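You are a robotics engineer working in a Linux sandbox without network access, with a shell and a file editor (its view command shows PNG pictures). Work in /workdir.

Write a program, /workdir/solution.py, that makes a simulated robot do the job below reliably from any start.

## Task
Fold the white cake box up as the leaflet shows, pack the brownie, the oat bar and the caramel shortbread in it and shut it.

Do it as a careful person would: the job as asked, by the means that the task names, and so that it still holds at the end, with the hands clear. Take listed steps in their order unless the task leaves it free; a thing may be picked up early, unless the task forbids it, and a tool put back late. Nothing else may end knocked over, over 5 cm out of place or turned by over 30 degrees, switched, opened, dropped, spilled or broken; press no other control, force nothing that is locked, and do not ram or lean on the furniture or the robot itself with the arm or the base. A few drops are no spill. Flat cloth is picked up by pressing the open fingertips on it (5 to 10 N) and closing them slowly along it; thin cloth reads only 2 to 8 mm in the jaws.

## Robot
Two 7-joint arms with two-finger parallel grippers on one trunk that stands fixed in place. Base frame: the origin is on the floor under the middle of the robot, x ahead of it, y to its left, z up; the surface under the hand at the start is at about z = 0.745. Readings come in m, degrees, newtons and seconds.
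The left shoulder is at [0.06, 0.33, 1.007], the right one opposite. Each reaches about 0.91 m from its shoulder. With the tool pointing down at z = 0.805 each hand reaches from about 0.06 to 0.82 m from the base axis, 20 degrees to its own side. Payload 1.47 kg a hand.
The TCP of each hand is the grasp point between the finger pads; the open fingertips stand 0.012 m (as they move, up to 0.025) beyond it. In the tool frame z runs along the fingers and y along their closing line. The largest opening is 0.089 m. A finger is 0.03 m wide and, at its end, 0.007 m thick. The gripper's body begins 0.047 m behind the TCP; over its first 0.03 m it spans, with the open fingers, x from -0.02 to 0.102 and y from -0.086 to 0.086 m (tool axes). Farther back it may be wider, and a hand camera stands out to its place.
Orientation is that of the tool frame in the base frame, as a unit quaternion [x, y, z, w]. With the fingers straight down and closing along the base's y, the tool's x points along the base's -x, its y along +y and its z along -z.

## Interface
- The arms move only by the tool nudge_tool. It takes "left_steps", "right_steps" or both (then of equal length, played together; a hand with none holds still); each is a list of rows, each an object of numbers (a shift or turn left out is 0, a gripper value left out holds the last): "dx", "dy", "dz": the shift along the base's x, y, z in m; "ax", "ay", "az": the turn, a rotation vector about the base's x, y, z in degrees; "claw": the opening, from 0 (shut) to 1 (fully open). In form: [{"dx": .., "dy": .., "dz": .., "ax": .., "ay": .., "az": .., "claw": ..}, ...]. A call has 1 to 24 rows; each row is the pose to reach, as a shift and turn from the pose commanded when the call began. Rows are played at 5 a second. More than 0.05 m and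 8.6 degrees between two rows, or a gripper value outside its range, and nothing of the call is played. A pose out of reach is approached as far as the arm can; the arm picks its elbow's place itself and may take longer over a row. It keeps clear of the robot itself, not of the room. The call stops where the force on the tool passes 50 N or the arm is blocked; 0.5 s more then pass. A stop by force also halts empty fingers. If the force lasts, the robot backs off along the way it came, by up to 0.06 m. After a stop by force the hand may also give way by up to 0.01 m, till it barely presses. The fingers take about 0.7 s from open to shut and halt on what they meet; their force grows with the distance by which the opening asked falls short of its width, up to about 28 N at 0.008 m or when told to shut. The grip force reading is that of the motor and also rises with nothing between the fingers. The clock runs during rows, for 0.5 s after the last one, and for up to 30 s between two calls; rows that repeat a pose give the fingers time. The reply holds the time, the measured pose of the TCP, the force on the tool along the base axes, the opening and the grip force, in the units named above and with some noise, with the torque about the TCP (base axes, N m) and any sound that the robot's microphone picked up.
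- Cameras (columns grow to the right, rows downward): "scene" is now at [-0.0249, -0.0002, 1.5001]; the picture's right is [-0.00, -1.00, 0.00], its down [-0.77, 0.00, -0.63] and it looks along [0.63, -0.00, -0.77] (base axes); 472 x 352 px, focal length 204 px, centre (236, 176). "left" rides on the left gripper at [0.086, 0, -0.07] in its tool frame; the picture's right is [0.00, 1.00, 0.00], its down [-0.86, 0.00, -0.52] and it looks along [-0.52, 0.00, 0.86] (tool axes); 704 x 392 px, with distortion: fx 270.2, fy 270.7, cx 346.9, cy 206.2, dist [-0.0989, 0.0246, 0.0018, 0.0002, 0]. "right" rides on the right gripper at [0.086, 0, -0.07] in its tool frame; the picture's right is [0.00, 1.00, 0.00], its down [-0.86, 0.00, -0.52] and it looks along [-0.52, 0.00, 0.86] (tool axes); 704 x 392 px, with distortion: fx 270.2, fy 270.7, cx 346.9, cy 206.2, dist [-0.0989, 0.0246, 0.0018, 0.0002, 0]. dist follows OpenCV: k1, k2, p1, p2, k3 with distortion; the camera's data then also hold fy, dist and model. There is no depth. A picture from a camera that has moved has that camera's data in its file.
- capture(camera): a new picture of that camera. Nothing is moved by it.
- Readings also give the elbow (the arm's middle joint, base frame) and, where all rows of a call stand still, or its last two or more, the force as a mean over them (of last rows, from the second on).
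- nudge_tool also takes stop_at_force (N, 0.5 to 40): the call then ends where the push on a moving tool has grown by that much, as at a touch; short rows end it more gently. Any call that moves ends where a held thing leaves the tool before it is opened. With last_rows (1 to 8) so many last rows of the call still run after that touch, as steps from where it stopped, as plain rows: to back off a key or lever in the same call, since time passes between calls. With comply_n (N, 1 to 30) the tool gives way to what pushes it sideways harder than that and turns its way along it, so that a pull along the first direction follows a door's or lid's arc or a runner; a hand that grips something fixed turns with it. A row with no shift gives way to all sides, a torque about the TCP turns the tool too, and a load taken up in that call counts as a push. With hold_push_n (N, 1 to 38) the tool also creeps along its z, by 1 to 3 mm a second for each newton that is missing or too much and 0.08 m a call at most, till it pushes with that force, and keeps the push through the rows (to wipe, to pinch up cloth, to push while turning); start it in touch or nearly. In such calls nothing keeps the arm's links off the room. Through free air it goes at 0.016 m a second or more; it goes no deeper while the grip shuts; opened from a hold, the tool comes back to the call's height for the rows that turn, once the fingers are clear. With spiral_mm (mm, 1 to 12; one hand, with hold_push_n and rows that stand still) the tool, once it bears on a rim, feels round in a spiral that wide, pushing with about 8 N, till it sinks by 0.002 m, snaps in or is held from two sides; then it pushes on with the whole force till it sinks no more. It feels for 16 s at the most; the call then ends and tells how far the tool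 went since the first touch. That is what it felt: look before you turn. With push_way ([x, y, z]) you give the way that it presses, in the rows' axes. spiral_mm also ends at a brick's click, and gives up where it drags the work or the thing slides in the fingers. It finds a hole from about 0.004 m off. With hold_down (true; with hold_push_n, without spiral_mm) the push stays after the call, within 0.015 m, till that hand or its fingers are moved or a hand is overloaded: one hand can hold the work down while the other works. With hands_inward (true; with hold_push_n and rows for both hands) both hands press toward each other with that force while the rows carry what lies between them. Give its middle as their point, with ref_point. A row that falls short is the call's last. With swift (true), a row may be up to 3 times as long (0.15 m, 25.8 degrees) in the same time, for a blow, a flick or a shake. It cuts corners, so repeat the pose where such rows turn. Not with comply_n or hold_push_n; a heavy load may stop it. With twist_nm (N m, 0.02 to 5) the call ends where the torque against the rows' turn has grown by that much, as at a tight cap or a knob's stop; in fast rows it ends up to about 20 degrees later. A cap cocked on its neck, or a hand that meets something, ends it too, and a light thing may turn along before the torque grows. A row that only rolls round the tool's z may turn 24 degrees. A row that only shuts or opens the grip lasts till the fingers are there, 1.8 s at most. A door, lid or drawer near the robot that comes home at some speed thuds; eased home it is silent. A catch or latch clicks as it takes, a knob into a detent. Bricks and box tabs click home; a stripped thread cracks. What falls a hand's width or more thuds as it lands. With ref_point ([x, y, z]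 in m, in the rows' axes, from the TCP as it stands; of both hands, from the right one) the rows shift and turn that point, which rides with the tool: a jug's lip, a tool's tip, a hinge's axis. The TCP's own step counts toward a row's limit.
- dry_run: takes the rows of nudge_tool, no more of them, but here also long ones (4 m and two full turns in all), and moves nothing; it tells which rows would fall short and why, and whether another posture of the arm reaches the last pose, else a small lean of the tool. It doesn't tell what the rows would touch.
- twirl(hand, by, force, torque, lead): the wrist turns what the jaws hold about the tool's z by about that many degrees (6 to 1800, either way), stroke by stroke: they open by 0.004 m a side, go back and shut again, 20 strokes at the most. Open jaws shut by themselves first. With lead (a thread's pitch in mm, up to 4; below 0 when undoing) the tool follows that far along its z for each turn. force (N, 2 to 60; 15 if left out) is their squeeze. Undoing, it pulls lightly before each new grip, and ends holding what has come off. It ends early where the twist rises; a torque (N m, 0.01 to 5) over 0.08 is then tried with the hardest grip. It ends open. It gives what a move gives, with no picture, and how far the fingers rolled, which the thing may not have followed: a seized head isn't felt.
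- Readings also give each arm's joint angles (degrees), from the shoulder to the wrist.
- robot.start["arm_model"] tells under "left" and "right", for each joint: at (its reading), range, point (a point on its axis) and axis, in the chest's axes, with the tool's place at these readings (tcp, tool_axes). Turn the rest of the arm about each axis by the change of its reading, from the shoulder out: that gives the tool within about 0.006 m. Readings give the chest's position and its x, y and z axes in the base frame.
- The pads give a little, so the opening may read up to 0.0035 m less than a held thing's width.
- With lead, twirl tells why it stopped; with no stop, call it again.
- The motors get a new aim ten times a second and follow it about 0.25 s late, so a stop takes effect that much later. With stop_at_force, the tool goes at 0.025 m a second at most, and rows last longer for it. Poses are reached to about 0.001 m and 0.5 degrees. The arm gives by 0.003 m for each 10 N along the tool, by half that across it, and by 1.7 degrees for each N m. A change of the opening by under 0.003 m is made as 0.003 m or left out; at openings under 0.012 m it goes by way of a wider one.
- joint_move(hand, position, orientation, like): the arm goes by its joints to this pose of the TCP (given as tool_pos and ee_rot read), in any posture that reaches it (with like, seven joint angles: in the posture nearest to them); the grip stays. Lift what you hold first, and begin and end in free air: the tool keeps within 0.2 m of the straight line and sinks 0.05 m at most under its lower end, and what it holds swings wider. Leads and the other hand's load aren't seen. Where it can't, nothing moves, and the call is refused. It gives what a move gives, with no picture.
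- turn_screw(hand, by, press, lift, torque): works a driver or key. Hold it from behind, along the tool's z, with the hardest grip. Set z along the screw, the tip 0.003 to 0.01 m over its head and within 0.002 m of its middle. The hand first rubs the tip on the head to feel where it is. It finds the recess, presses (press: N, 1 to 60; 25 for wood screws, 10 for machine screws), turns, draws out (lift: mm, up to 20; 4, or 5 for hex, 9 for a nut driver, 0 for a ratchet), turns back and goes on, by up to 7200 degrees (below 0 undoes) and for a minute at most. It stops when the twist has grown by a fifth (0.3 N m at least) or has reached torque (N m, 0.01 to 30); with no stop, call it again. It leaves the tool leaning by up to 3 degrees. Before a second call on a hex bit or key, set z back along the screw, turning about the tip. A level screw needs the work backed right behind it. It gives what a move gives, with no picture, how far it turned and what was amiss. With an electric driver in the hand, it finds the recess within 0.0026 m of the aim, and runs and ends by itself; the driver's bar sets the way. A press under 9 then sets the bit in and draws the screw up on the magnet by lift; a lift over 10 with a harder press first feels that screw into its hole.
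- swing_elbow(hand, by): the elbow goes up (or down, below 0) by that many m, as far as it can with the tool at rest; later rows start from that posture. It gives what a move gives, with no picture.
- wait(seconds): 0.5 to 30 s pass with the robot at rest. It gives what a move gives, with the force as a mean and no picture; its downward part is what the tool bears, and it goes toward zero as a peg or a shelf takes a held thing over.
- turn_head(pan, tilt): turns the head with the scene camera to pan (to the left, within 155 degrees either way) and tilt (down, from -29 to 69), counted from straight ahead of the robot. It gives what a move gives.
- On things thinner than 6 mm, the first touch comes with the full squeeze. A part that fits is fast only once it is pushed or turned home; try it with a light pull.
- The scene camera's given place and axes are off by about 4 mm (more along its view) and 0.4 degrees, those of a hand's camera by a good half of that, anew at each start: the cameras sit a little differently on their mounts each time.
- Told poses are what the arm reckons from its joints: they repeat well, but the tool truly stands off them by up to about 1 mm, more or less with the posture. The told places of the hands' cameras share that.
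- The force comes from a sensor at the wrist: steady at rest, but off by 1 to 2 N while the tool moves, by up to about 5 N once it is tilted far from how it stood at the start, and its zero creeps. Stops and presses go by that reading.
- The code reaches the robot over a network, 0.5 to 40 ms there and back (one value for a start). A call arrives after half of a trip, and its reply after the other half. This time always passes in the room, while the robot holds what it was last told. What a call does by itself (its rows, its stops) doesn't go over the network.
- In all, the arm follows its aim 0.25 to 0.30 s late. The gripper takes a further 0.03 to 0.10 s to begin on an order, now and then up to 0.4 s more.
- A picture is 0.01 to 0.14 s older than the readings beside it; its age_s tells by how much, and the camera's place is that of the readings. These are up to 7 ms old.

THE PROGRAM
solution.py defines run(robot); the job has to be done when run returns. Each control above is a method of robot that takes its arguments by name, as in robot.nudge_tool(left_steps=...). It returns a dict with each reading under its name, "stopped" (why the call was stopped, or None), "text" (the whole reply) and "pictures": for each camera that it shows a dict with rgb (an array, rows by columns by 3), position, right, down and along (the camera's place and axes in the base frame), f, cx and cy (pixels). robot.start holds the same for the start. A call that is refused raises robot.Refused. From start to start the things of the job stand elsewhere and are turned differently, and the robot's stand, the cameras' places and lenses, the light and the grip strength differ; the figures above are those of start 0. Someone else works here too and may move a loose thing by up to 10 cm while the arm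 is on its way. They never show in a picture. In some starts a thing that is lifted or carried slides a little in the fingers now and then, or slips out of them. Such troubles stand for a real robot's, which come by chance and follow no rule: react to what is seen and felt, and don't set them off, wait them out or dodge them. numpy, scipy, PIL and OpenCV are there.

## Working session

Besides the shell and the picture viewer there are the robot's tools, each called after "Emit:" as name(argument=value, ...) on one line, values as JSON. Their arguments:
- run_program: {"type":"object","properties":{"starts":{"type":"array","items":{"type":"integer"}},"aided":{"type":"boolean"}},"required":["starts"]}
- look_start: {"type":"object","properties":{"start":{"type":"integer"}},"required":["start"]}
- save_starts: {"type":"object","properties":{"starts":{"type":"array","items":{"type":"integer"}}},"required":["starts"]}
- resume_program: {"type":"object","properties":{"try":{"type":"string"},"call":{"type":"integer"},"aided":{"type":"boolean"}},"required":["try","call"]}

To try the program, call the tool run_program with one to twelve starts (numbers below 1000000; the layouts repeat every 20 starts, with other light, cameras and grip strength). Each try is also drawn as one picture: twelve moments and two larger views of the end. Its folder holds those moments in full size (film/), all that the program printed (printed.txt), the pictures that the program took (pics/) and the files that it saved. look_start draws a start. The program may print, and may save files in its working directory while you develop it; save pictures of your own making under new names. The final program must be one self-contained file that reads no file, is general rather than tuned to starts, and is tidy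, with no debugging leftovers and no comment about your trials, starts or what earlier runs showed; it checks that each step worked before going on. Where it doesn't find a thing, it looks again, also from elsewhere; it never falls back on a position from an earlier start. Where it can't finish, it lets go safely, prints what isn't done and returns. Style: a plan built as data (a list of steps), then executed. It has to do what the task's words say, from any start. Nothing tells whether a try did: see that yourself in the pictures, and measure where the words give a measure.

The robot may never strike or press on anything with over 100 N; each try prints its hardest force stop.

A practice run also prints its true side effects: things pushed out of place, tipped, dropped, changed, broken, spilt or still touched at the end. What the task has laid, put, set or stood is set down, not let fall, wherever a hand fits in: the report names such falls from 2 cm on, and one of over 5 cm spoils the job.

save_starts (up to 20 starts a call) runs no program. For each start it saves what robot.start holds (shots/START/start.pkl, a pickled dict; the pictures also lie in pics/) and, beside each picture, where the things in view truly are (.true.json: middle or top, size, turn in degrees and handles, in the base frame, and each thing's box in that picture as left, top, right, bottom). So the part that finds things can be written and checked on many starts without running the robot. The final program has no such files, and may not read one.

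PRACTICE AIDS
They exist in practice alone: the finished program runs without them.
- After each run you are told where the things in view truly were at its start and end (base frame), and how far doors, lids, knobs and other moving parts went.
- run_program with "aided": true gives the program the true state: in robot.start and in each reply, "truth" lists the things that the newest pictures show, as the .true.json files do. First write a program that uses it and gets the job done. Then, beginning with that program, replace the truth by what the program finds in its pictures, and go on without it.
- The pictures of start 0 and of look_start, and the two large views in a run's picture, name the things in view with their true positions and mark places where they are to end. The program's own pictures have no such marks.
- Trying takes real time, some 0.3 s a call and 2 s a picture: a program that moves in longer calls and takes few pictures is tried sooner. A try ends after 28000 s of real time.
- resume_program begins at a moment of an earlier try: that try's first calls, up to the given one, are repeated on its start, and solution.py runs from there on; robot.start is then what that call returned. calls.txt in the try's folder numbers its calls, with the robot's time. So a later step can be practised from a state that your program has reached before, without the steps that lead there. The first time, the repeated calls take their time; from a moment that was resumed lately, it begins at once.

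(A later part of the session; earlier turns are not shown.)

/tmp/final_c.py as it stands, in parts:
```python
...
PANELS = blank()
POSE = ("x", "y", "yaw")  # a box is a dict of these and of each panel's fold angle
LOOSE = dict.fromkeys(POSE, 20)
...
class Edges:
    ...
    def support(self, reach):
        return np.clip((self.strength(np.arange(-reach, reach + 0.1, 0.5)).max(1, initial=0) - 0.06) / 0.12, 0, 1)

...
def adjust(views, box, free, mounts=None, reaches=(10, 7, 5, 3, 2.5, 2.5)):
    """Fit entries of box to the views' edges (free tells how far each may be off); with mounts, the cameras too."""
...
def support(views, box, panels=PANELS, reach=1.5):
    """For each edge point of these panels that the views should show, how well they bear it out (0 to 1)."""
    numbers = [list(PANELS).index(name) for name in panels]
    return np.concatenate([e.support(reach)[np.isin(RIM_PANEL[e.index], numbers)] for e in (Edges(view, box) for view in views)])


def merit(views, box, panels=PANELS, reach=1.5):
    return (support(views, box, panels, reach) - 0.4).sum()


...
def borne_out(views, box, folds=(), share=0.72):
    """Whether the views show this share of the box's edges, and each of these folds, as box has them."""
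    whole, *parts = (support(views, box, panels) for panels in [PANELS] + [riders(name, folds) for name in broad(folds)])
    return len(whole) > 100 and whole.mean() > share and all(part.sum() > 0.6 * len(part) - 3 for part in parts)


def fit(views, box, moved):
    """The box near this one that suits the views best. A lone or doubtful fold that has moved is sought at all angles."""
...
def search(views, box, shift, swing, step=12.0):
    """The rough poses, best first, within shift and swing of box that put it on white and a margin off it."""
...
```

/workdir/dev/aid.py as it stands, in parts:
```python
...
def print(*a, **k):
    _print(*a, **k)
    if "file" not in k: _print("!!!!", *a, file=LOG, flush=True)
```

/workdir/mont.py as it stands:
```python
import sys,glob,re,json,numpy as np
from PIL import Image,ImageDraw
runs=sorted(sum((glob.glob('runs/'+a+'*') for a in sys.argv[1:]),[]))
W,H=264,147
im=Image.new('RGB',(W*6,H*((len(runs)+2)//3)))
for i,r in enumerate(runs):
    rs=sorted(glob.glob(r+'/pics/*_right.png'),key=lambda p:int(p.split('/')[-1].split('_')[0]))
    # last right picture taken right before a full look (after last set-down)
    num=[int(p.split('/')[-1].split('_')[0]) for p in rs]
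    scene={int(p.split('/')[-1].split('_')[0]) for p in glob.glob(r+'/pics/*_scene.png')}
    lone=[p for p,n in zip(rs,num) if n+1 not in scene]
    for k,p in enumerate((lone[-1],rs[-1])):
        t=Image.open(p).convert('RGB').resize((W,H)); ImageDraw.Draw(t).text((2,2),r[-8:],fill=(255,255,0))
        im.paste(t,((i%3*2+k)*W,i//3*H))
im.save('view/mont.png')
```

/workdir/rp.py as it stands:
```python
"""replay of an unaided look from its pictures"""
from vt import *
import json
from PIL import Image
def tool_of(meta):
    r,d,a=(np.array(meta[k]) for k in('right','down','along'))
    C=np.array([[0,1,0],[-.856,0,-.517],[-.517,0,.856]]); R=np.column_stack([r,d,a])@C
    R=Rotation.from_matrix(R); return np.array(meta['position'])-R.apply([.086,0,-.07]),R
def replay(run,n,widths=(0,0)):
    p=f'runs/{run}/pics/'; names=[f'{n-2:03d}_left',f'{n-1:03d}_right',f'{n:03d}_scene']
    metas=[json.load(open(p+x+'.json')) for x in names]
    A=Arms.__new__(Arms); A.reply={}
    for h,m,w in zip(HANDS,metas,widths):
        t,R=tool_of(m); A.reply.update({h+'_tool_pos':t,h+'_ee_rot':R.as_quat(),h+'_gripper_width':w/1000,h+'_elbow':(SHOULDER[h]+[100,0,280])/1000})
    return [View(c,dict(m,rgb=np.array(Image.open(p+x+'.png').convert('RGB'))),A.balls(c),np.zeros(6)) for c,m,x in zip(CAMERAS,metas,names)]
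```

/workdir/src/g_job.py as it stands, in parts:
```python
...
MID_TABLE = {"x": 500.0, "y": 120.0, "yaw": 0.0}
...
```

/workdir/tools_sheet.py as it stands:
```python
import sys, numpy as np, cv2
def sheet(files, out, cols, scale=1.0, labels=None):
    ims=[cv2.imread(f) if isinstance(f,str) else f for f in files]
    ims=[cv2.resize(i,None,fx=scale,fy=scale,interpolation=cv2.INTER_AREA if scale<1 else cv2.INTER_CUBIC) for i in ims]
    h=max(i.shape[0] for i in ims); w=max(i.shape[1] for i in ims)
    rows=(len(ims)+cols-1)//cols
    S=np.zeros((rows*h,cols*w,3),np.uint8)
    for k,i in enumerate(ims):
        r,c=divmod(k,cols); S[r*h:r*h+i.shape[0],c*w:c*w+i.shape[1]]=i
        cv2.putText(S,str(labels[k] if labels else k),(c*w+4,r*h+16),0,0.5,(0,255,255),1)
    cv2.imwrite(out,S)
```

```bash
cd /workdir && cat src/a_head.py src/c_vision.py src/d_table.py && cat runs/092_start690/calls.txt | head -24 && ls runs/092_start690 runs/092_start690/pics | head -80
```

```text
"""Fold the white cake box as its leaflet shows, pack three cakes in it and shut it.

Lengths are in mm and angles in degrees. Most places are given in the box frame: its origin is on
the table under the middle of the base, Y runs from the front wall to the lid (to the robot's left)
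and X across the box, away from the robot.
"""
import re
from collections import namedtuple
from contextlib import suppress
from itertools import product

import cv2
import numpy as np
from scipy.spatial.transform import Rotation
from scipy.special import softmax

TABLE = 745.0
UP = np.array([0.0, 0.0, 1.0])
HANDS = ("left", "right")


class Trouble(Exception):
    """A step went wrong in a way that the program cannot mend."""


def cs(angle):
    return np.array([np.cos(np.radians(angle)), np.sin(np.radians(angle))])


def unit(v):
    return v / np.linalg.norm(v, axis=-1, keepdims=True)


def turn(axis, angle):
    axis = np.eye(3)["xyz".index(axis)] if isinstance(axis, str) else axis
    return Rotation.from_rotvec(np.radians(angle) * axis)


def aim(along, camera):
    """Tool orientation with the fingers along one direction and the camera toward another."""
    z = unit(np.array(along, float))
    x = unit(camera - z * (z @ camera))
    return Rotation.from_matrix(np.column_stack([x, np.cross(z, x), z]))


def down(azimuth):
    return aim(-UP, np.r_[cs(azimuth), 0])


def place(points, x, y, yaw):
    """Base coordinates of points given in a frame that lies on the table at x, y, yaw."""
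    c, s = cs(yaw)
    return np.asarray(points, float) @ np.array([[c, s, 0], [-s, c, 0], [0, 0, 1]]) + [x, y, TABLE]


# ---------------------------------------------------------------- pictures

# How far each camera may sit shifted and turned on its mount.
MOUNT_PLAY = {"left": (0.7, 0.07), "right": (0.7, 0.07), "scene": (1.4, 0.14)}


class View:
    """One picture with its camera's geometry and the balls that cover the hands in it."""

    def __init__(self, name, picture, balls, mount):
        self.name, self.balls = name, balls
        self.rgb = picture["rgb"].astype(np.float32)
        red, _, blue = cv2.split(cv2.GaussianBlur(self.rgb, (0, 0), 0.7))
        self.card = np.dstack([np.log(blue + 25), np.log((blue + 25) / (red + 25))])
        self.told_eye = np.array(picture["position"]) * 1000
        self.told_axes = np.array([picture[k] for k in ("right", "down", "along")])
        self.focal = np.array([picture["f"], picture.get("fy", picture["f"])])
        self.centre = np.array([picture["cx"], picture["cy"]]) - 0.5
        self.dist = picture.get("dist", np.zeros(5))
        self.mount(mount)

    def mount(self, error):
        """Allow for the camera's shift and turn on its mount, given in its own axes."""
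        self.eye = self.told_eye + error[:3] @ self.told_axes
        self.axes = Rotation.from_rotvec(np.radians(error[3:])).as_matrix() @ self.told_axes

    def pixels(self, points):
        local = (points - self.eye) @ self.axes.T
        depth = np.maximum(local[..., 2], 1e-3)
        x, y = np.clip(local[..., 0] / depth, -2, 2), np.clip(local[..., 1] / depth, -2, 2)
        k1, k2, p1, p2, k3 = self.dist
        r2 = x * x + y * y
        gain = 1 + r2 * (k1 + r2 * (k2 + r2 * k3))
        bent = [x * gain + 2 * p1 * x * y + p2 * (r2 + 2 * x * x), y * gain + p1 * (r2 + 2 * y * y) + 2 * p2 * x * y]
        return np.stack(bent, -1) * self.focal + self.centre

    def shows(self, points, margin=4):
        """Which points lie in the picture and are not behind a hand."""
        pixels = self.pixels(points)
        seen = ((pixels > margin) & (pixels < np.array(self.rgb.shape[1::-1]) - 1 - margin)).all(-1)
        ways = points - self.eye
        lengths = (ways * ways).sum(-1)
        for centre, radius in self.balls:
            to = centre - self.eye
            t = np.clip(ways @ to / lengths, 0, 1)
            seen &= to @ to - 2 * t * (ways @ to) + t * t * lengths > radius ** 2
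        return seen

    def sample(self, image, pixels):
        """Image values at a grid of pixel positions."""
        return cv2.remap(image, pixels.astype(np.float32), None, cv2.INTER_LINEAR, borderMode=cv2.BORDER_REPLICATE)

    def whiteness(self):
        """About 1 on white card, about 0 on wood and on dark things."""
        rgb = cv2.GaussianBlur(self.rgb, (0, 0), 1.5)
        pale = (rgb[..., 2] / (rgb[..., 0] + 5) - 0.55) / 0.15
        bright = (rgb[..., 2] / np.percentile(rgb[..., 2], 98) - 0.35) / 0.2
        return np.clip(np.minimum(pale, bright), 0, 1)


def rim_points(frames, index, face):
    own = frames[RIM_PANEL[index]]
    flat = np.column_stack([RIM_POINT[index], face * CARD / 2, np.ones(len(index))])
    return np.einsum("nij,nj->ni", own, flat)[:, :3]


class Edges:
    """The box's edges that a view should show: steps from white to darker, and brown cut edges on white."""

    def __init__(self, view, box):
        frames, every = panel_frames(box), np.arange(len(RIM_PANEL))
        own = frames[RIM_PANEL]
        toward = unit(view.eye - rim_points(frames, every, np.zeros(len(every))))
        face = np.sign((toward * own[:, :3, 2]).sum(1))
        points, backs = rim_points(frames, every, face), rim_points(frames, every, -face)
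        out = np.einsum("nij,nj->ni", own[:, :3, :2], RIM_NORMAL)
        along = np.cross(own[:, :3, 2], out)
        across = unit(np.cross(along, toward))
        across *= np.sign((across * out).sum(1, keepdims=True))
        pixels = view.pixels(points)
        normal = unit((view.pixels(points + along) - pixels)[:, ::-1] * [1, -1] + 1e-9)
        scale = ((view.pixels(points + across) - pixels) * normal).sum(1)
        normal *= np.sign(scale)[:, None]
        scale = np.maximum(np.abs(scale), 0.05)
        stripe = ((view.pixels(backs) - pixels) * normal).sum(1)
        beyond = points + across * ((np.maximum(stripe, 0) + 2.5) / scale + 2 * ~RIM_CUT)[:, None]
        before, behind = (first_hit(frames, view.eye, p) for p in (points - across * 2 / scale[:, None], beyond))
        on_white = np.isfinite(behind)
        keep = view.shows(points) & view.shows(beyond) & (first_hit(frames, view.eye, points - out * 0.3) > 0.995)
        keep &= np.isfinite(before) & (before > 0.98) & (np.abs((along * toward).sum(1)) < 0.9)
        keep &= np.where(on_white, RIM_CUT & (stripe > 1) & (behind > 0.995), RIM_CUT | (stripe < 0.5))
        self.view, self.index, self.face = view, every[keep], face[keep]
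        self.pixels, self.stripe = pixels[keep], np.where(on_white, stripe, 0)[keep]
        self.normal, self.slack = normal[keep], np.hypot(1, scale * np.where(RIM_CUT, 0.35, 0.7))[keep]

    def strength(self, shifts):
        """How strongly the picture shows each edge at these shifts along its normal, in units of its slack."""
        if not len(self.index):
            return np.zeros((0, len(shifts)))

        def card(at):
            return self.view.sample(self.view.card, self.pixels[:, None] + self.normal[:, None] * at[..., None])

        shifts = shifts * self.slack[:, None]
        widen = np.where(self.stripe > 0, np.maximum(2 - self.stripe, 0) / 2, 0)[:, None]
        near, far = shifts - widen, shifts + self.stripe[:, None] + widen
        fall, rise = ((card(a) - card(b)).max(-1) for a, b in ((near - 1, near + 1), (far + 1, far - 1)))
        return np.where(self.stripe[:, None] > 0, np.minimum(fall + rise, 3 * np.minimum(fall, rise)), fall)

    def offsets(self, reach):
        """The shift at which each edge is found within reach, and how sure that is (0 to 1)."""
        shifts = np.arange(-reach, reach + 0.1, 0.25)
        strength = self.strength(shifts)
        best = (np.minimum(strength, 0.3) + 0.3 * strength) * (1 - 0.4 * (shifts / reach) ** 2)
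        best[:, 1:-1] *= (strength[:, 1:-1] >= strength[:, :-2]) & (strength[:, 1:-1] >= strength[:, 2:])
        peak = best[:, 1:-1].argmax(1) + 1
        rows = np.arange(len(peak))
        return shifts[peak], np.clip((strength[rows, peak] - 0.06) / 0.12, 0, 1) * (best[rows, peak] > 0)

    def support(self, reach):
        return np.clip((self.strength(np.arange(-reach, reach + 0.1, 0.5)).max(1, initial=0) - 0.06) / 0.12, 0, 1)

    def shifts(self, frames):
        """How far along their normals these edges lie when the panels have other frames."""
        return ((self.view.pixels(rim_points(frames, self.index, self.face)) - self.pixels) * self.normal).sum(1) / self.slack


def adjust(views, box, free, mounts=None, reaches=(10, 7, 5, 3, 2.5, 2.5)):
    """Fit entries of box to the views' edges (free tells how far each may be off); with mounts, the cameras too."""
    cameras = sorted({v.name for v in views}) if mounts is not None else []
    start = np.r_[[box[k] for k in free], np.zeros(6 * len(cameras))]
    spread = np.concatenate([list(free.values())] + [np.repeat(MOUNT_PLAY[name], 3) for name in cameras])

    def apply(values):
        for i, name in enumerate(cameras):
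            mounts[name] = values[len(free) + 6 * i:][:6]
            for view in views:
                if view.name == name:
                    view.mount(mounts[name])
        return {**box, **dict(zip(free, values))}

    values = np.concatenate([start[:len(free)]] + [mounts[name] for name in cameras])
    for reach in reaches:
        state = apply(values)
        edges = [Edges(view, state) for view in views]
        offset, sure = np.concatenate([e.offsets(reach) for e in edges], axis=1)
        nudged = (panel_frames(apply(values + 0.01 * d)) for d in np.eye(len(values)))
        slopes = np.column_stack([np.concatenate([e.shifts(frames) for e in edges]) / 0.01 for frames in nudged])
        step = np.zeros(len(values))
        for width in (reach, reach / 2, reach / 4, reach / 4):
            weighted = slopes.T * sure / (1 + ((offset - slopes @ step) / width) ** 2) ** 2
            step = np.linalg.solve(weighted @ slopes + np.diag(1 / spread ** 2),
                                   weighted @ offset + (start - values) / spread ** 2)
        values = values + step
    return apply(values)


def support(views, box, panels=PANELS, reach=1.5):
    """For each edge point of these panels that the views should show, how well they bear it out (0 to 1)."""
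    numbers = [list(PANELS).index(name) for name in panels]
    return np.concatenate([e.support(reach)[np.isin(RIM_PANEL[e.index], numbers)] for e in (Edges(view, box) for view in views)])


def merit(views, box, panels=PANELS, reach=1.5):
    return (support(views, box, panels, reach) - 0.4).sum()


def riders(name, others):
    """A panel and those that hang on it, short of the others."""
    return [name] + [rider for child, panel in PANELS.items() if panel.parent == name and child not in others
                     for rider in riders(child, others)]


def broad(folds):
    return [name for name in folds if np.ptp(PANELS[name].outline, axis=0).min() > 10]


def borne_out(views, box, folds=(), share=0.72):
    """Whether the views show this share of the box's edges, and each of these folds, as box has them."""
    whole, *parts = (support(views, box, panels) for panels in [PANELS] + [riders(name, folds) for name in broad(folds)])
    return len(whole) > 100 and whole.mean() > share and all(part.sum() > 0.6 * len(part) - 3 for part in parts)


def fit(views, box, moved):
    """The box near this one that suits the views best. A lone or doubtful fold that has moved is sought at all angles."""
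    free = {**{name: 0.5 for name in PANELS if abs(box[name]) > 3}, **dict.fromkeys(moved, 3), **LOOSE}
    best = rival = adjust(views, box, free)
    if not moved or len(moved) > 1 and borne_out(views, best, moved):
        return best
    for name in broad(moved):
        rival = max(({**rival, name: angle} for angle in np.arange(-60, 101, 3.0)),
                    key=lambda state: merit(views, state, riders(name, moved), 3) - 0.03 * abs(state[name] - box[name]))
    return max(best, adjust(views, rival, free),
               key=lambda state: merit(views, state) - 0.06 * sum(abs(state[name] - box[name]) for name in moved))


def search(views, box, shift, swing, step=12.0):
    """The rough poses, best first, within shift and swing of box that put it on white and a margin off it."""
    moves = np.arange(-shift, shift + 1, step)
    grid = np.stack(np.meshgrid(moves, moves, [0]), -1).reshape(-1, 1, 3)
    yaws = np.arange(-swing, swing + 1, step / 2.5)
    scores = np.zeros((len(yaws), len(grid)))
    frames, middle = panel_frames(box), np.array([box["x"], box["y"], 0])
    for view in views:
        index = np.arange(0, len(RIM_PANEL), 8)
        points = rim_points(frames, index, np.zeros(len(index)))
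        out = np.einsum("nij,nj->ni", frames[RIM_PANEL[index], :3, :2], RIM_NORMAL[index]) * step
        outline = ~np.isfinite(first_hit(frames, view.eye, points + out))
        white = view.whiteness()
        for row, yaw in zip(scores, yaws):
            inner, outer = (turn("z", yaw).apply(p[outline] - middle) + middle + grid for p in (points - out, points + out))
            contrast = view.sample(white, view.pixels(inner)) - view.sample(white, view.pixels(outer))
            pixels = view.pixels(outer)
            row += (contrast * ((pixels > 0) & (pixels < white.shape[::-1])).all(-1)).sum(1)
    best = np.argsort(-scores.max(1))[:3]
    return [{**box, "x": box["x"] + dx, "y": box["y"] + dy, "yaw": box["yaw"] + yaws[i]}
            for i in best for dx, dy, _ in [grid[scores[i].argmax(), 0]]]


# ---------------------------------------------------------------- room on the table

class Table:
    """A map of the table: its near edge, how far each place is from other things, and its colour in the last view."""

    CELL, CORNER = 4.0, np.array([160.0, -520.0])

    def __init__(self, views, box):
        x, y = np.meshgrid(np.arange(200), np.arange(320), indexing="ij")
        cells = np.stack([x, y], -1) * self.CELL + self.CORNER
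        points = np.dstack([cells, np.full(x.shape, TABLE)])
        card = np.zeros(x.shape, np.uint8)
        for panel in PANELS.values():
            outline = place(np.column_stack([panel.outline, np.zeros(len(panel.outline))]), *(box[k] for k in POSE))
            cv2.fillPoly(card, [self.cell(outline)[:, ::-1].astype(np.int32)], 1)
        seen, other = np.zeros((2, *x.shape))
        edges = []
        for view in views:
            shown, rgb = view.shows(points), view.sample(view.rgb, view.pixels(points))
            if (shown & (card > 0)).sum() < 200:
                continue
            red, _, blue = cv2.split(rgb / np.median(rgb[shown & (card > 0)], axis=0))
            wood = (blue < 0.78 * red) & (red > 0.2)
            self.colour = np.median(rgb[shown & wood], axis=0)
            seen, other = seen + shown, other + (shown & ~wood)
            if view.eye[0] > 420:
                top = cv2.morphologyEx((shown & wood).astype(np.uint8), cv2.MORPH_OPEN, np.ones((3, 3)))
                first, column = top.argmax(0), np.arange(top.shape[1])
                edges += list(first[(first > 3) & shown[first - 3, column] & (card[first - 3, column] == 0)])
        if len(edges) < 20:
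            raise Trouble("the table's edge is not in sight")
        self.edge = self.CORNER[0] + self.CELL * (np.median(edges) - 0.5)
        taken = (other > 0.45 * seen) & (cv2.dilate(card, np.ones((5, 5))) == 0) & (cells[..., 0] > self.edge + 25)
        taken = cv2.morphologyEx(taken.astype(np.uint8), cv2.MORPH_OPEN, np.ones((5, 5)))
        self.room = cv2.distanceTransform(1 - taken, cv2.DIST_L2, 5) * self.CELL

    def cell(self, points):
        return np.clip(np.rint((points[..., :2] - self.CORNER) / self.CELL).astype(int), 0, (199, 319))

    def crowding(self, footprint, pose):
        """How far a footprint in the box frame intrudes on a margin round the other things."""
        i, j = self.cell(place(footprint, *pose)).T
        return np.maximum(16 - self.room[i, j], 0).max()

    def best_place(self, footprint):
        """The place nearest to the arms' liking at which the footprint is free and the base well on the table."""
        def cost(pose):
            near_side_at_edge = abs(pose[0] - 140 - self.edge) < 14
            return 50 * self.crowding(footprint, pose) + 60 * near_side_at_edge + np.hypot(pose[0] - 475, pose[1] - 150)

        return min(((x, y, 0.0) for x in np.arange(self.edge + 102, 600, 4) for y in np.arange(110, 300, 4)), key=cost)

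    def way(self, start, goal):
        """Poses that slide the flat blank from start to goal clear of the other things."""
        def poses(via):
            corners = np.array([start, np.add(start, (*via, 0)), goal])
            return np.concatenate([np.linspace(a, b, 12)[1:] for a, b in zip(corners, corners[1:])])

        def cost(via):
            off_table = sum(max(self.edge + 30 - place(SLIDE_POINTS, *pose)[:, 0].min(), 0) for pose in poses(via))
            return 5 * (off_table + sum(self.crowding(FLAT_PRINT, pose) for pose in poses(via))) + np.hypot(*via)

        return poses(min(((dx, dy) for dx in range(-60, 61, 20) for dy in range(0, 101, 20)), key=cost))


def patch(x0, x1, y0, y1):
    return np.array([(x, y, 0) for x in np.linspace(x0, x1, 12) for y in np.linspace(y0, y1, 12)])


# Where the hands press to slide the blank, and the parts of the table that the box and the hands need at each stage.
SLIDE_POINTS = np.array([(0, 117, 0), (0, -117, 0)])
FLAT_PRINT = np.column_stack([RIM_POINT, np.zeros(len(RIM_POINT))])[RIM_CUT]
FOLDING_PRINT = np.vstack([FLAT_PRINT, patch(140, 222, -5, 45), patch(-10, 10, -232, -200)])
CLOSING_PRINT = np.vstack([patch(-100, 100, -125, 0), patch(-140, 165, 0, 380)])


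1 1.4 s nudge_tool
2 1.4 s capture
3 1.4 s capture
4 2.2 s nudge_tool
5 7.4 s joint_move
6 8.1 s nudge_tool
7 10.2 s joint_move
8 10.2 s capture
9 10.2 s capture
10 10.2 s capture
11 15.7 s nudge_tool
12 15.7 s capture
13 15.7 s capture
14 22.4 s nudge_tool
15 22.4 s capture
16 22.4 s capture
17 22.4 s capture
18 23.9 s nudge_tool
19 25.2 s nudge_tool
20 30.6 s nudge_tool
21 35.9 s nudge_tool
22 38.8 s nudge_tool
23 41.8 s nudge_tool
24 41.8 s capture
runs/092_start690:
calls.txt
film
film.png
pics
printed.txt
solution.py

runs/092_start690/pics:
000_left.json
000_left.png
000_right.json
000_right.png
000_scene.json
000_scene.png
002_left.json
002_left.png
003_right.json
003_right.png
009_left.json
009_left.png
010_right.json
010_right.png
011_scene.json
011_scene.png
014_left.json
014_left.png
015_right.json
015_right.png
018_left.json
018_left.png
019_right.json
019_right.png
020_scene.json
020_scene.png
030_left.json
030_left.png
031_right.json
031_right.png
032_scene.json
032_scene.png
038_left.json
038_left.png
039_right.json
039_right.png
040_scene.json
040_scene.png
041_left.json
041_left.png
042_right.json
042_right.png
043_scene.json
043_scene.png
048_left.json
048_left.png
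049_right.json
049_right.png
050_scene.json
050_scene.png
051_left.json
051_left.png
052_right.json
052_right.png
053_scene.json
053_scene.png
058_left.json
058_left.png
059_right.json
059_right.png
060_scene.json
060_scene.png
061_left.json
061_left.png
062_right.json
062_right.png
063_scene.json
063_scene.png
068_left.json
068_left.png
069_right.json
```

```bash
cd /workdir && python3 mont.py 092_
```

```text
(no output)
```

View /workdir/view/mont.png

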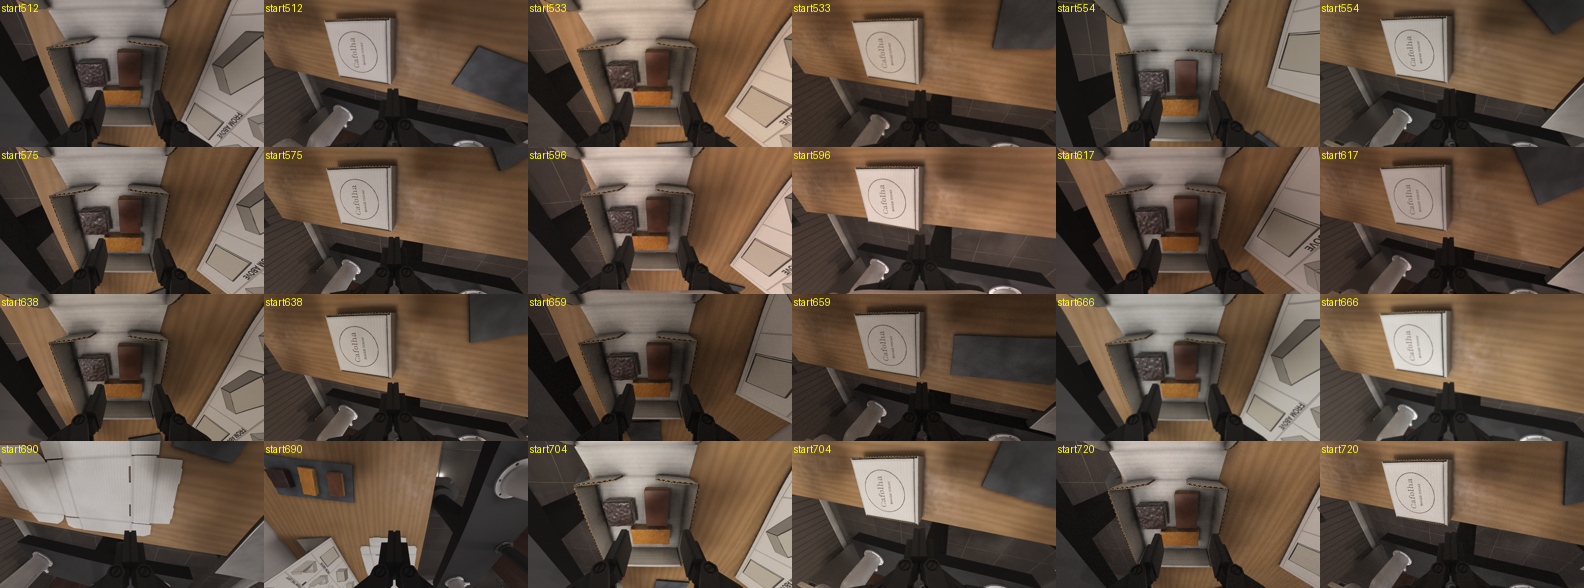

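View /workdir/runs/092_start690/film.png

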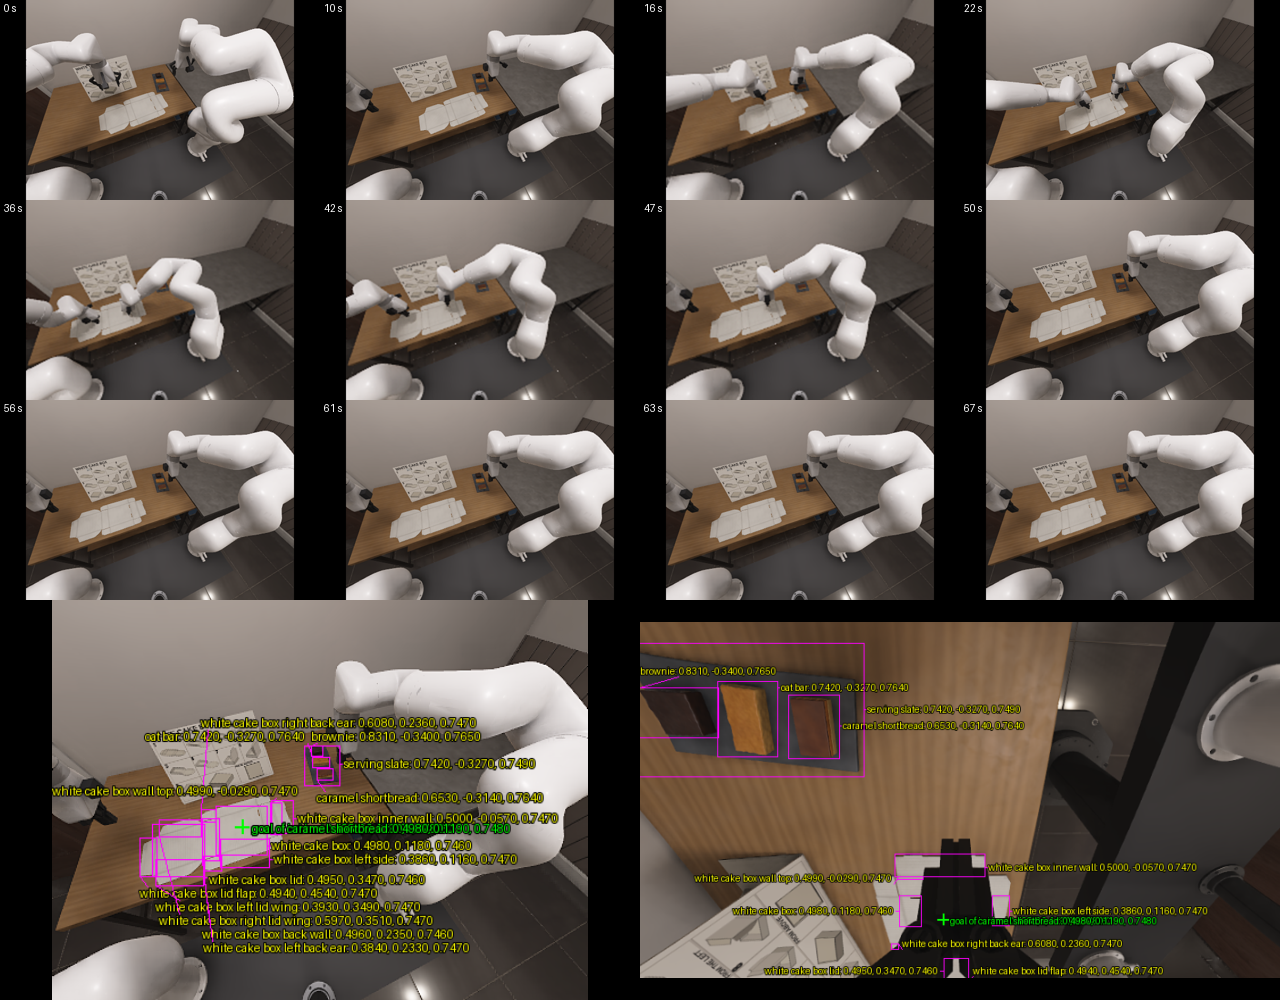

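```bash
cd /workdir && cat vt.py | head -20 && cat > t690.py <<'E'
from rp import *
import time
flat={**MID_TABLE,**dict.fromkeys(PANELS,0.0)}
v0=replay('092_start690',20)
b=max((adjust(v0,x,LOOSE) for x in search(v0,flat,290,70,14)),key=lambda x:merit(v0,x))
print('before slide',[round(b[k],1) for k in POSE],borne_out(v0,b))
for n in (32,40):
    v=replay('092_start690',n)
    for shift,swing,step in ((132,30,12),(290,70,14)):
        t=time.time()
        r=[fit(v,x,()) for x in search(v,b if shift==132 else {**b,**MID_TABLE},shift,swing,step)]
        f=max(r,key=lambda x:merit(v,x))
        print(n,shift,[round(f[k],1) for k in POSE],round(support(v,f).mean(),2),borne_out(v,f),round(time.time()-t,1))
E
python3 t690.py
```

```text
import pickle,glob,time,sys,os
import numpy as np,cv2
np.set_printoptions(precision=1,suppress=True,linewidth=200)
for f in sorted(glob.glob('/workdir/src/*.py')): exec(compile(open(f).read(),f,'exec'))
from tools_sheet import sheet
def ab(n): return {"lid": "lid", "tuck": "T", "far wing": "fWg", "near wing": "nWg"}.get(n) or "".join(w[0] if w in ("near", "far") else w[0].upper() for w in n.split())
def load(run): return pickle.load(open(f'/workdir/runs/{run}/data.pkl','rb'))
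def mkviews(d,mounts=None): return [View(v['name'],dict(v['meta'],rgb=cv2.imdecode(v['png'],1)),v['balls'],mounts[v['name']] if mounts else np.zeros(6)) for v in d['views']]
def draw(v,box,scale=1):
    im=cv2.resize(np.clip(v.rgb[...,::-1]*1.2,0,255).astype(np.uint8),None,fx=scale,fy=scale,interpolation=cv2.INTER_CUBIC); e=Edges(v,box)
    for p,s,st in zip(e.pixels,e.support(1.5),e.stripe):
        cv2.circle(im,tuple(np.round(((p+.5)*scale-.5)*16).astype(int)),16,((255,0,0) if st else (0,255,0)) if s>.5 else (0,0,255),-1,cv2.LINE_AA,4)
    return im
def pose(b): return np.array([b[k] for k in POSE])
def mounts_of(D):
    M={k:np.zeros(6) for k in CAMERAS}; adjust(mkviews(D[1]),D[1]['box'],dict.fromkeys(POSE,20),M); return M
before slide [np.float64(491.2), np.float64(-70.2), np.float64(4.0)] False
32 132 [np.float64(493.9), np.float64(83.0), np.float64(1.0)] 0.34 False 0.8
32 290 [np.float64(493.4), np.float64(127.9), np.float64(1.0)] 0.66 False 1.9
40 132 [np.float64(498.1), np.float64(108.6), np.float64(0.8)] 0.75 True 0.8
40 290 [np.float64(498.8), np.float64(128.3), np.float64(1.1)] 0.8 True 1.8
```

```bash
cd /workdir && cat mk.py && ls *.py && ls -d runs/090* | head -3 && diff <(cat src/*.py) runs/090_*/solution.py 2>/dev/null | head -5; tail -70 $(ls -d runs/090* | head -1)/solution.py
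```

```text
"""mk.py MODE [stop=N] [from=RUNDIR:STEP] [tries=N]"""
import sys,glob,pickle,base64
mode=sys.argv[1]; o=dict(a.split('=') for a in sys.argv[2:])
src=''.join(open(f).read() for f in sorted(glob.glob('src/*.py')))
if mode!='final':
    state=''
    if 'from' in o:
        d,k=o['from'].split(':'); d=glob.glob('runs/'+d)[0]; s=pickle.load(open(d+'/states.pkl','rb'))[int(k)]; state=base64.b64encode(s).decode()
        print('resume',d,'call',pickle.loads(s)['calls'])
    if 'tries' in o: src=src.replace('for slack in (0, 2, 4, 4, 4):','for slack in (0, 2, 4, 4, 4)[:%s]:'%o['tries'])
    src+=f'\nMODE={mode!r}; STOP={o.get("stop")}; STATE={state!r}\n'+open('dev/aid.py').read()
    if 'extra' in o: src+=open(o['extra']).read()
open('solution.py','w').write(src); compile(src,'s','exec'); print(len(src.split('\n')),'lines')
cal.py
ck.py
cl.py
cl2.py
cl3.py
cl4.py
cl5.py
cl6.py
cl7.py
cl8.py
dist.py
ds.py
errs.py
geo.py
jt.py
kin.py
mg.py
mk.py
mock.py
mont.py
rect.py
rp.py
sd.py
show.py
solution.py
st.py
sub.py
t1.py
t10.py
t11.py
t12.py
t13.py
t14.py
t15.py
t16.py
t17.py
t2.py
t3.py
t4.py
t5.py
t6.py
t690.py
t7.py
t8.py
t9.py
tools_sheet.py
top.py
vt.py
runs/090_start107
runs/090_start209
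runs/090_start330
    except Trouble: ok = False; raise
    finally:
        vs = Truth.views; record(self, "look", tuple(folds), vs, prior); T = DATA[-1]["box"]; DATA[-1]["found"] = dict(self.box)
        log("   look", "" if ok else "FAILED", self.pose, "err", self.pose - [T[k] for k in POSE], "%.2f" % support(vs, self.box).mean(), *[f"{ab(n)}={T[n]:.1f}{self.box[n]-T[n]:+.1f}" for n in folds], "%.1fs" % (time.process_time() - t))
        if MODE == "truth": self.box = T
def find_blank(self, vs):
    try: return _find(self, vs)
    finally:
        record(self, "blank", (), vs, dict(self.box)); T = DATA[-1]["box"]
        log("   blank", self.pose, "err", self.pose - [T[k] for k in POSE], [round(np.r_[support([v], self.box), 0].mean(), 2) for v in vs])
_look_for = Job.look_for
def look_for(self, name, middle, reach, least=0.38):
    others = later(name); ok = _look_for(self, name, middle, reach, least); record(self, "cakes", (name, middle, reach), Truth.views, dict(self.box)); DATA[-1]["wood"] = self.table.colour
    log("   cake", name, ok, self.cakes.get(name), "true", Truth.cakes.get(name), name in Truth.fresh, *[f"| {self.cakes[o] - Truth.cakes[o][:4] if o in self.cakes else None}" for o in others])
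    return ok
Job.look, Job.find_blank, Job.look_for = look, find_blank, look_for
def run(robot):
    job = Job(robot); Truth.see(robot.start); first = 0
    if STATE:
        s = pickle.loads(base64.b64decode(STATE)); first = s["number"]; Truth.calls = s["calls"]; Truth.A = s["A"]; Truth.cakes = s["tc"]
        job.box, job.mounts, job.cakes, job.vacated = s["box"], s["mounts"], s["cakes"], s.get("vacated")
        job.aims = {h: Aim(p, Rotation.from_quat(q), w) for h, (p, q, w) in s["aims"].items()}
        job.work_place = s.get("work")
        if s["table"]: job.table = Table.__new__(Table); job.table.__dict__.update(s["table"])
        job.pinned = PINS[s["pin"]] if s["pin"] is not None else None
    try:
        for number, step in list(enumerate(PLAN))[first:STOP]:
            STATES[number] = pickle.dumps(dict(number=number, calls=Truth.calls, A=Truth.A, tc=Truth.cakes, box=job.box, mounts=job.mounts, cakes=job.cakes, vacated=job.vacated, work=job.work_place, table=job.table and job.table.__dict__,
                aims={h: (a.position, a.rotation.as_quat(), a.width) for h, a in job.aims.items()}, pin=[p is job.pinned for p in PINS].index(True) if job.pinned else None))
            Truth.step = step.name; log(f"== {number} {step.name} (after call {Truth.calls})")
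            if not carry_out(job, step):
                job.let_go(); print("FAILED", number, step.name); break
        else: print("END", STOP)
    except Exception as e:
        log(traceback.format_exc()); print("CRASH", repr(e)[:100])
    finally:
        pickle.dump(DATA, open("data.pkl", "wb")); pickle.dump(STATES, open("states.pkl", "wb"))
PINS = [SIDE_PINS[1], SIDE_PINS[-1], FRONT_PIN, DRAG_PINS["right"], BACK_PIN, LID_PIN]
_print = print
def print(*a, **k):
    _print(*a, **k)
    if "file" not in k: _print("!!!!", *a, file=LOG, flush=True)

def run(robot):
    job = Job(robot); Truth.see(robot.start)
    for step in PLAN[:2]: carry_out(job, step)
    home = job.work_place + np.array([10, 55, 0]); rng = np.random.default_rng(1); R = {}
    def true():
        p = Truth.frame(Truth.fresh)
        if p is not None: job.box.update(zip(POSE, p))
    for trial in range(27):
        v = "ABC"[trial % 3]; opt = {"A": dict(hold_push_n=7, push_way=[0, 0, -1]), "B": dict(hold_push_n=4, push_way=[0, 0, -1]), "C": {}}[v]
        z = 1 if v == "B" else 0
        r = R.setdefault(v, dict(n=0, stops=0, ratio=[]))
        try:
            job.move(together([over_blank(job, 40)])); job.views("scene"); true()
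            job.move(together([over_blank(job, 40), over_blank(job, 12)])); job.move(together([over_blank(job, z)]), 3)
            start = job.pose; at = start
            for k in range(4):
                goal = home + np.array([rng.uniform(-15, 25), 50 * (-1) ** k, rng.uniform(-10, 10)])
                r["n"] += 1; before = Truth.frame(Truth.fresh)
                job.move(together([over_blank(job, z, p) for p in np.linspace(at, goal, 21)[1:]]), 10, **opt)
                after = Truth.frame(Truth.fresh)
                if k == 0 and before is not None and after is not None: r["ratio"].append(np.linalg.norm((after - before)[:2]) / np.linalg.norm((goal - at)[:2]))
                at = goal
            for hand in HANDS: job.ease_off(hand, 40); job.settle(hand)
        except Trouble as t:
            r["stops"] += 1; log("STOP", v, t); job.let_go()
        true()
    print({v: (r["n"], r["stops"], round(float(np.median(r["ratio"])), 2)) for v, r in R.items()})
```

```bash
cd /workdir && grep -l "passed its limit" runs/0[6-9]*/printed.txt | while read f; do echo $f; grep "passed its limit" $f | cut -c1-150; done; for r in 088_start330 078_start209; do sed -n 14,26p runs/$r/calls.txt | tr '\n' ';'; echo; done; ls runs | grep -E "start(10|30|50|70|90|110|210|310|330|410|690)$" | tr '\n' ' '
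```

```text
runs/072_start107/printed.txt
slide the blank to the work place: stopped in row 1 (left hand): the force on the tool passed its limit at 50 N (the readings are from after the stop)
runs/078_start209/printed.txt
slide the blank to the work place: stopped in row 21 (right hand): the force on the tool passed its limit at 50 N (the readings are from after the sto
runs/088_start330/printed.txt
slide the blank to the work place: stopped in row 21 (left hand): the force on the tool passed its limit at 50 N (the readings are from after the stop
runs/092_start690/printed.txt
slide the blank to the work place: stopped in row 23 (left hand): the force on the tool passed its limit at 50 N (the readings are from after the stop
14 24.3 s nudge_tool;15 24.3 s capture;16 24.4 s capture;17 24.4 s capture;18 26.0 s nudge_tool;19 27.4 s nudge_tool;20 32.8 s nudge_tool;21 37.5 s nudge_tool;22 40.4 s nudge_tool;23 43.4 s nudge_tool;24 43.4 s capture;25 43.5 s capture;26 43.5 s capture;
14 19.6 s nudge_tool;15 19.6 s capture;16 19.7 s capture;17 19.7 s capture;18 21.1 s nudge_tool;19 22.7 s nudge_tool;20 27.4 s nudge_tool;21 30.4 s nudge_tool;22 33.3 s nudge_tool;23 33.4 s capture;24 33.4 s capture;25 33.4 s capture;26 34.8 s nudge_tool;
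052_start10 053_start10 054_start10 063_start30 064_start50 067_start70 068_start70 078_start210 082_start310 088_start330 089_start410 090_start330 092_start690 
```

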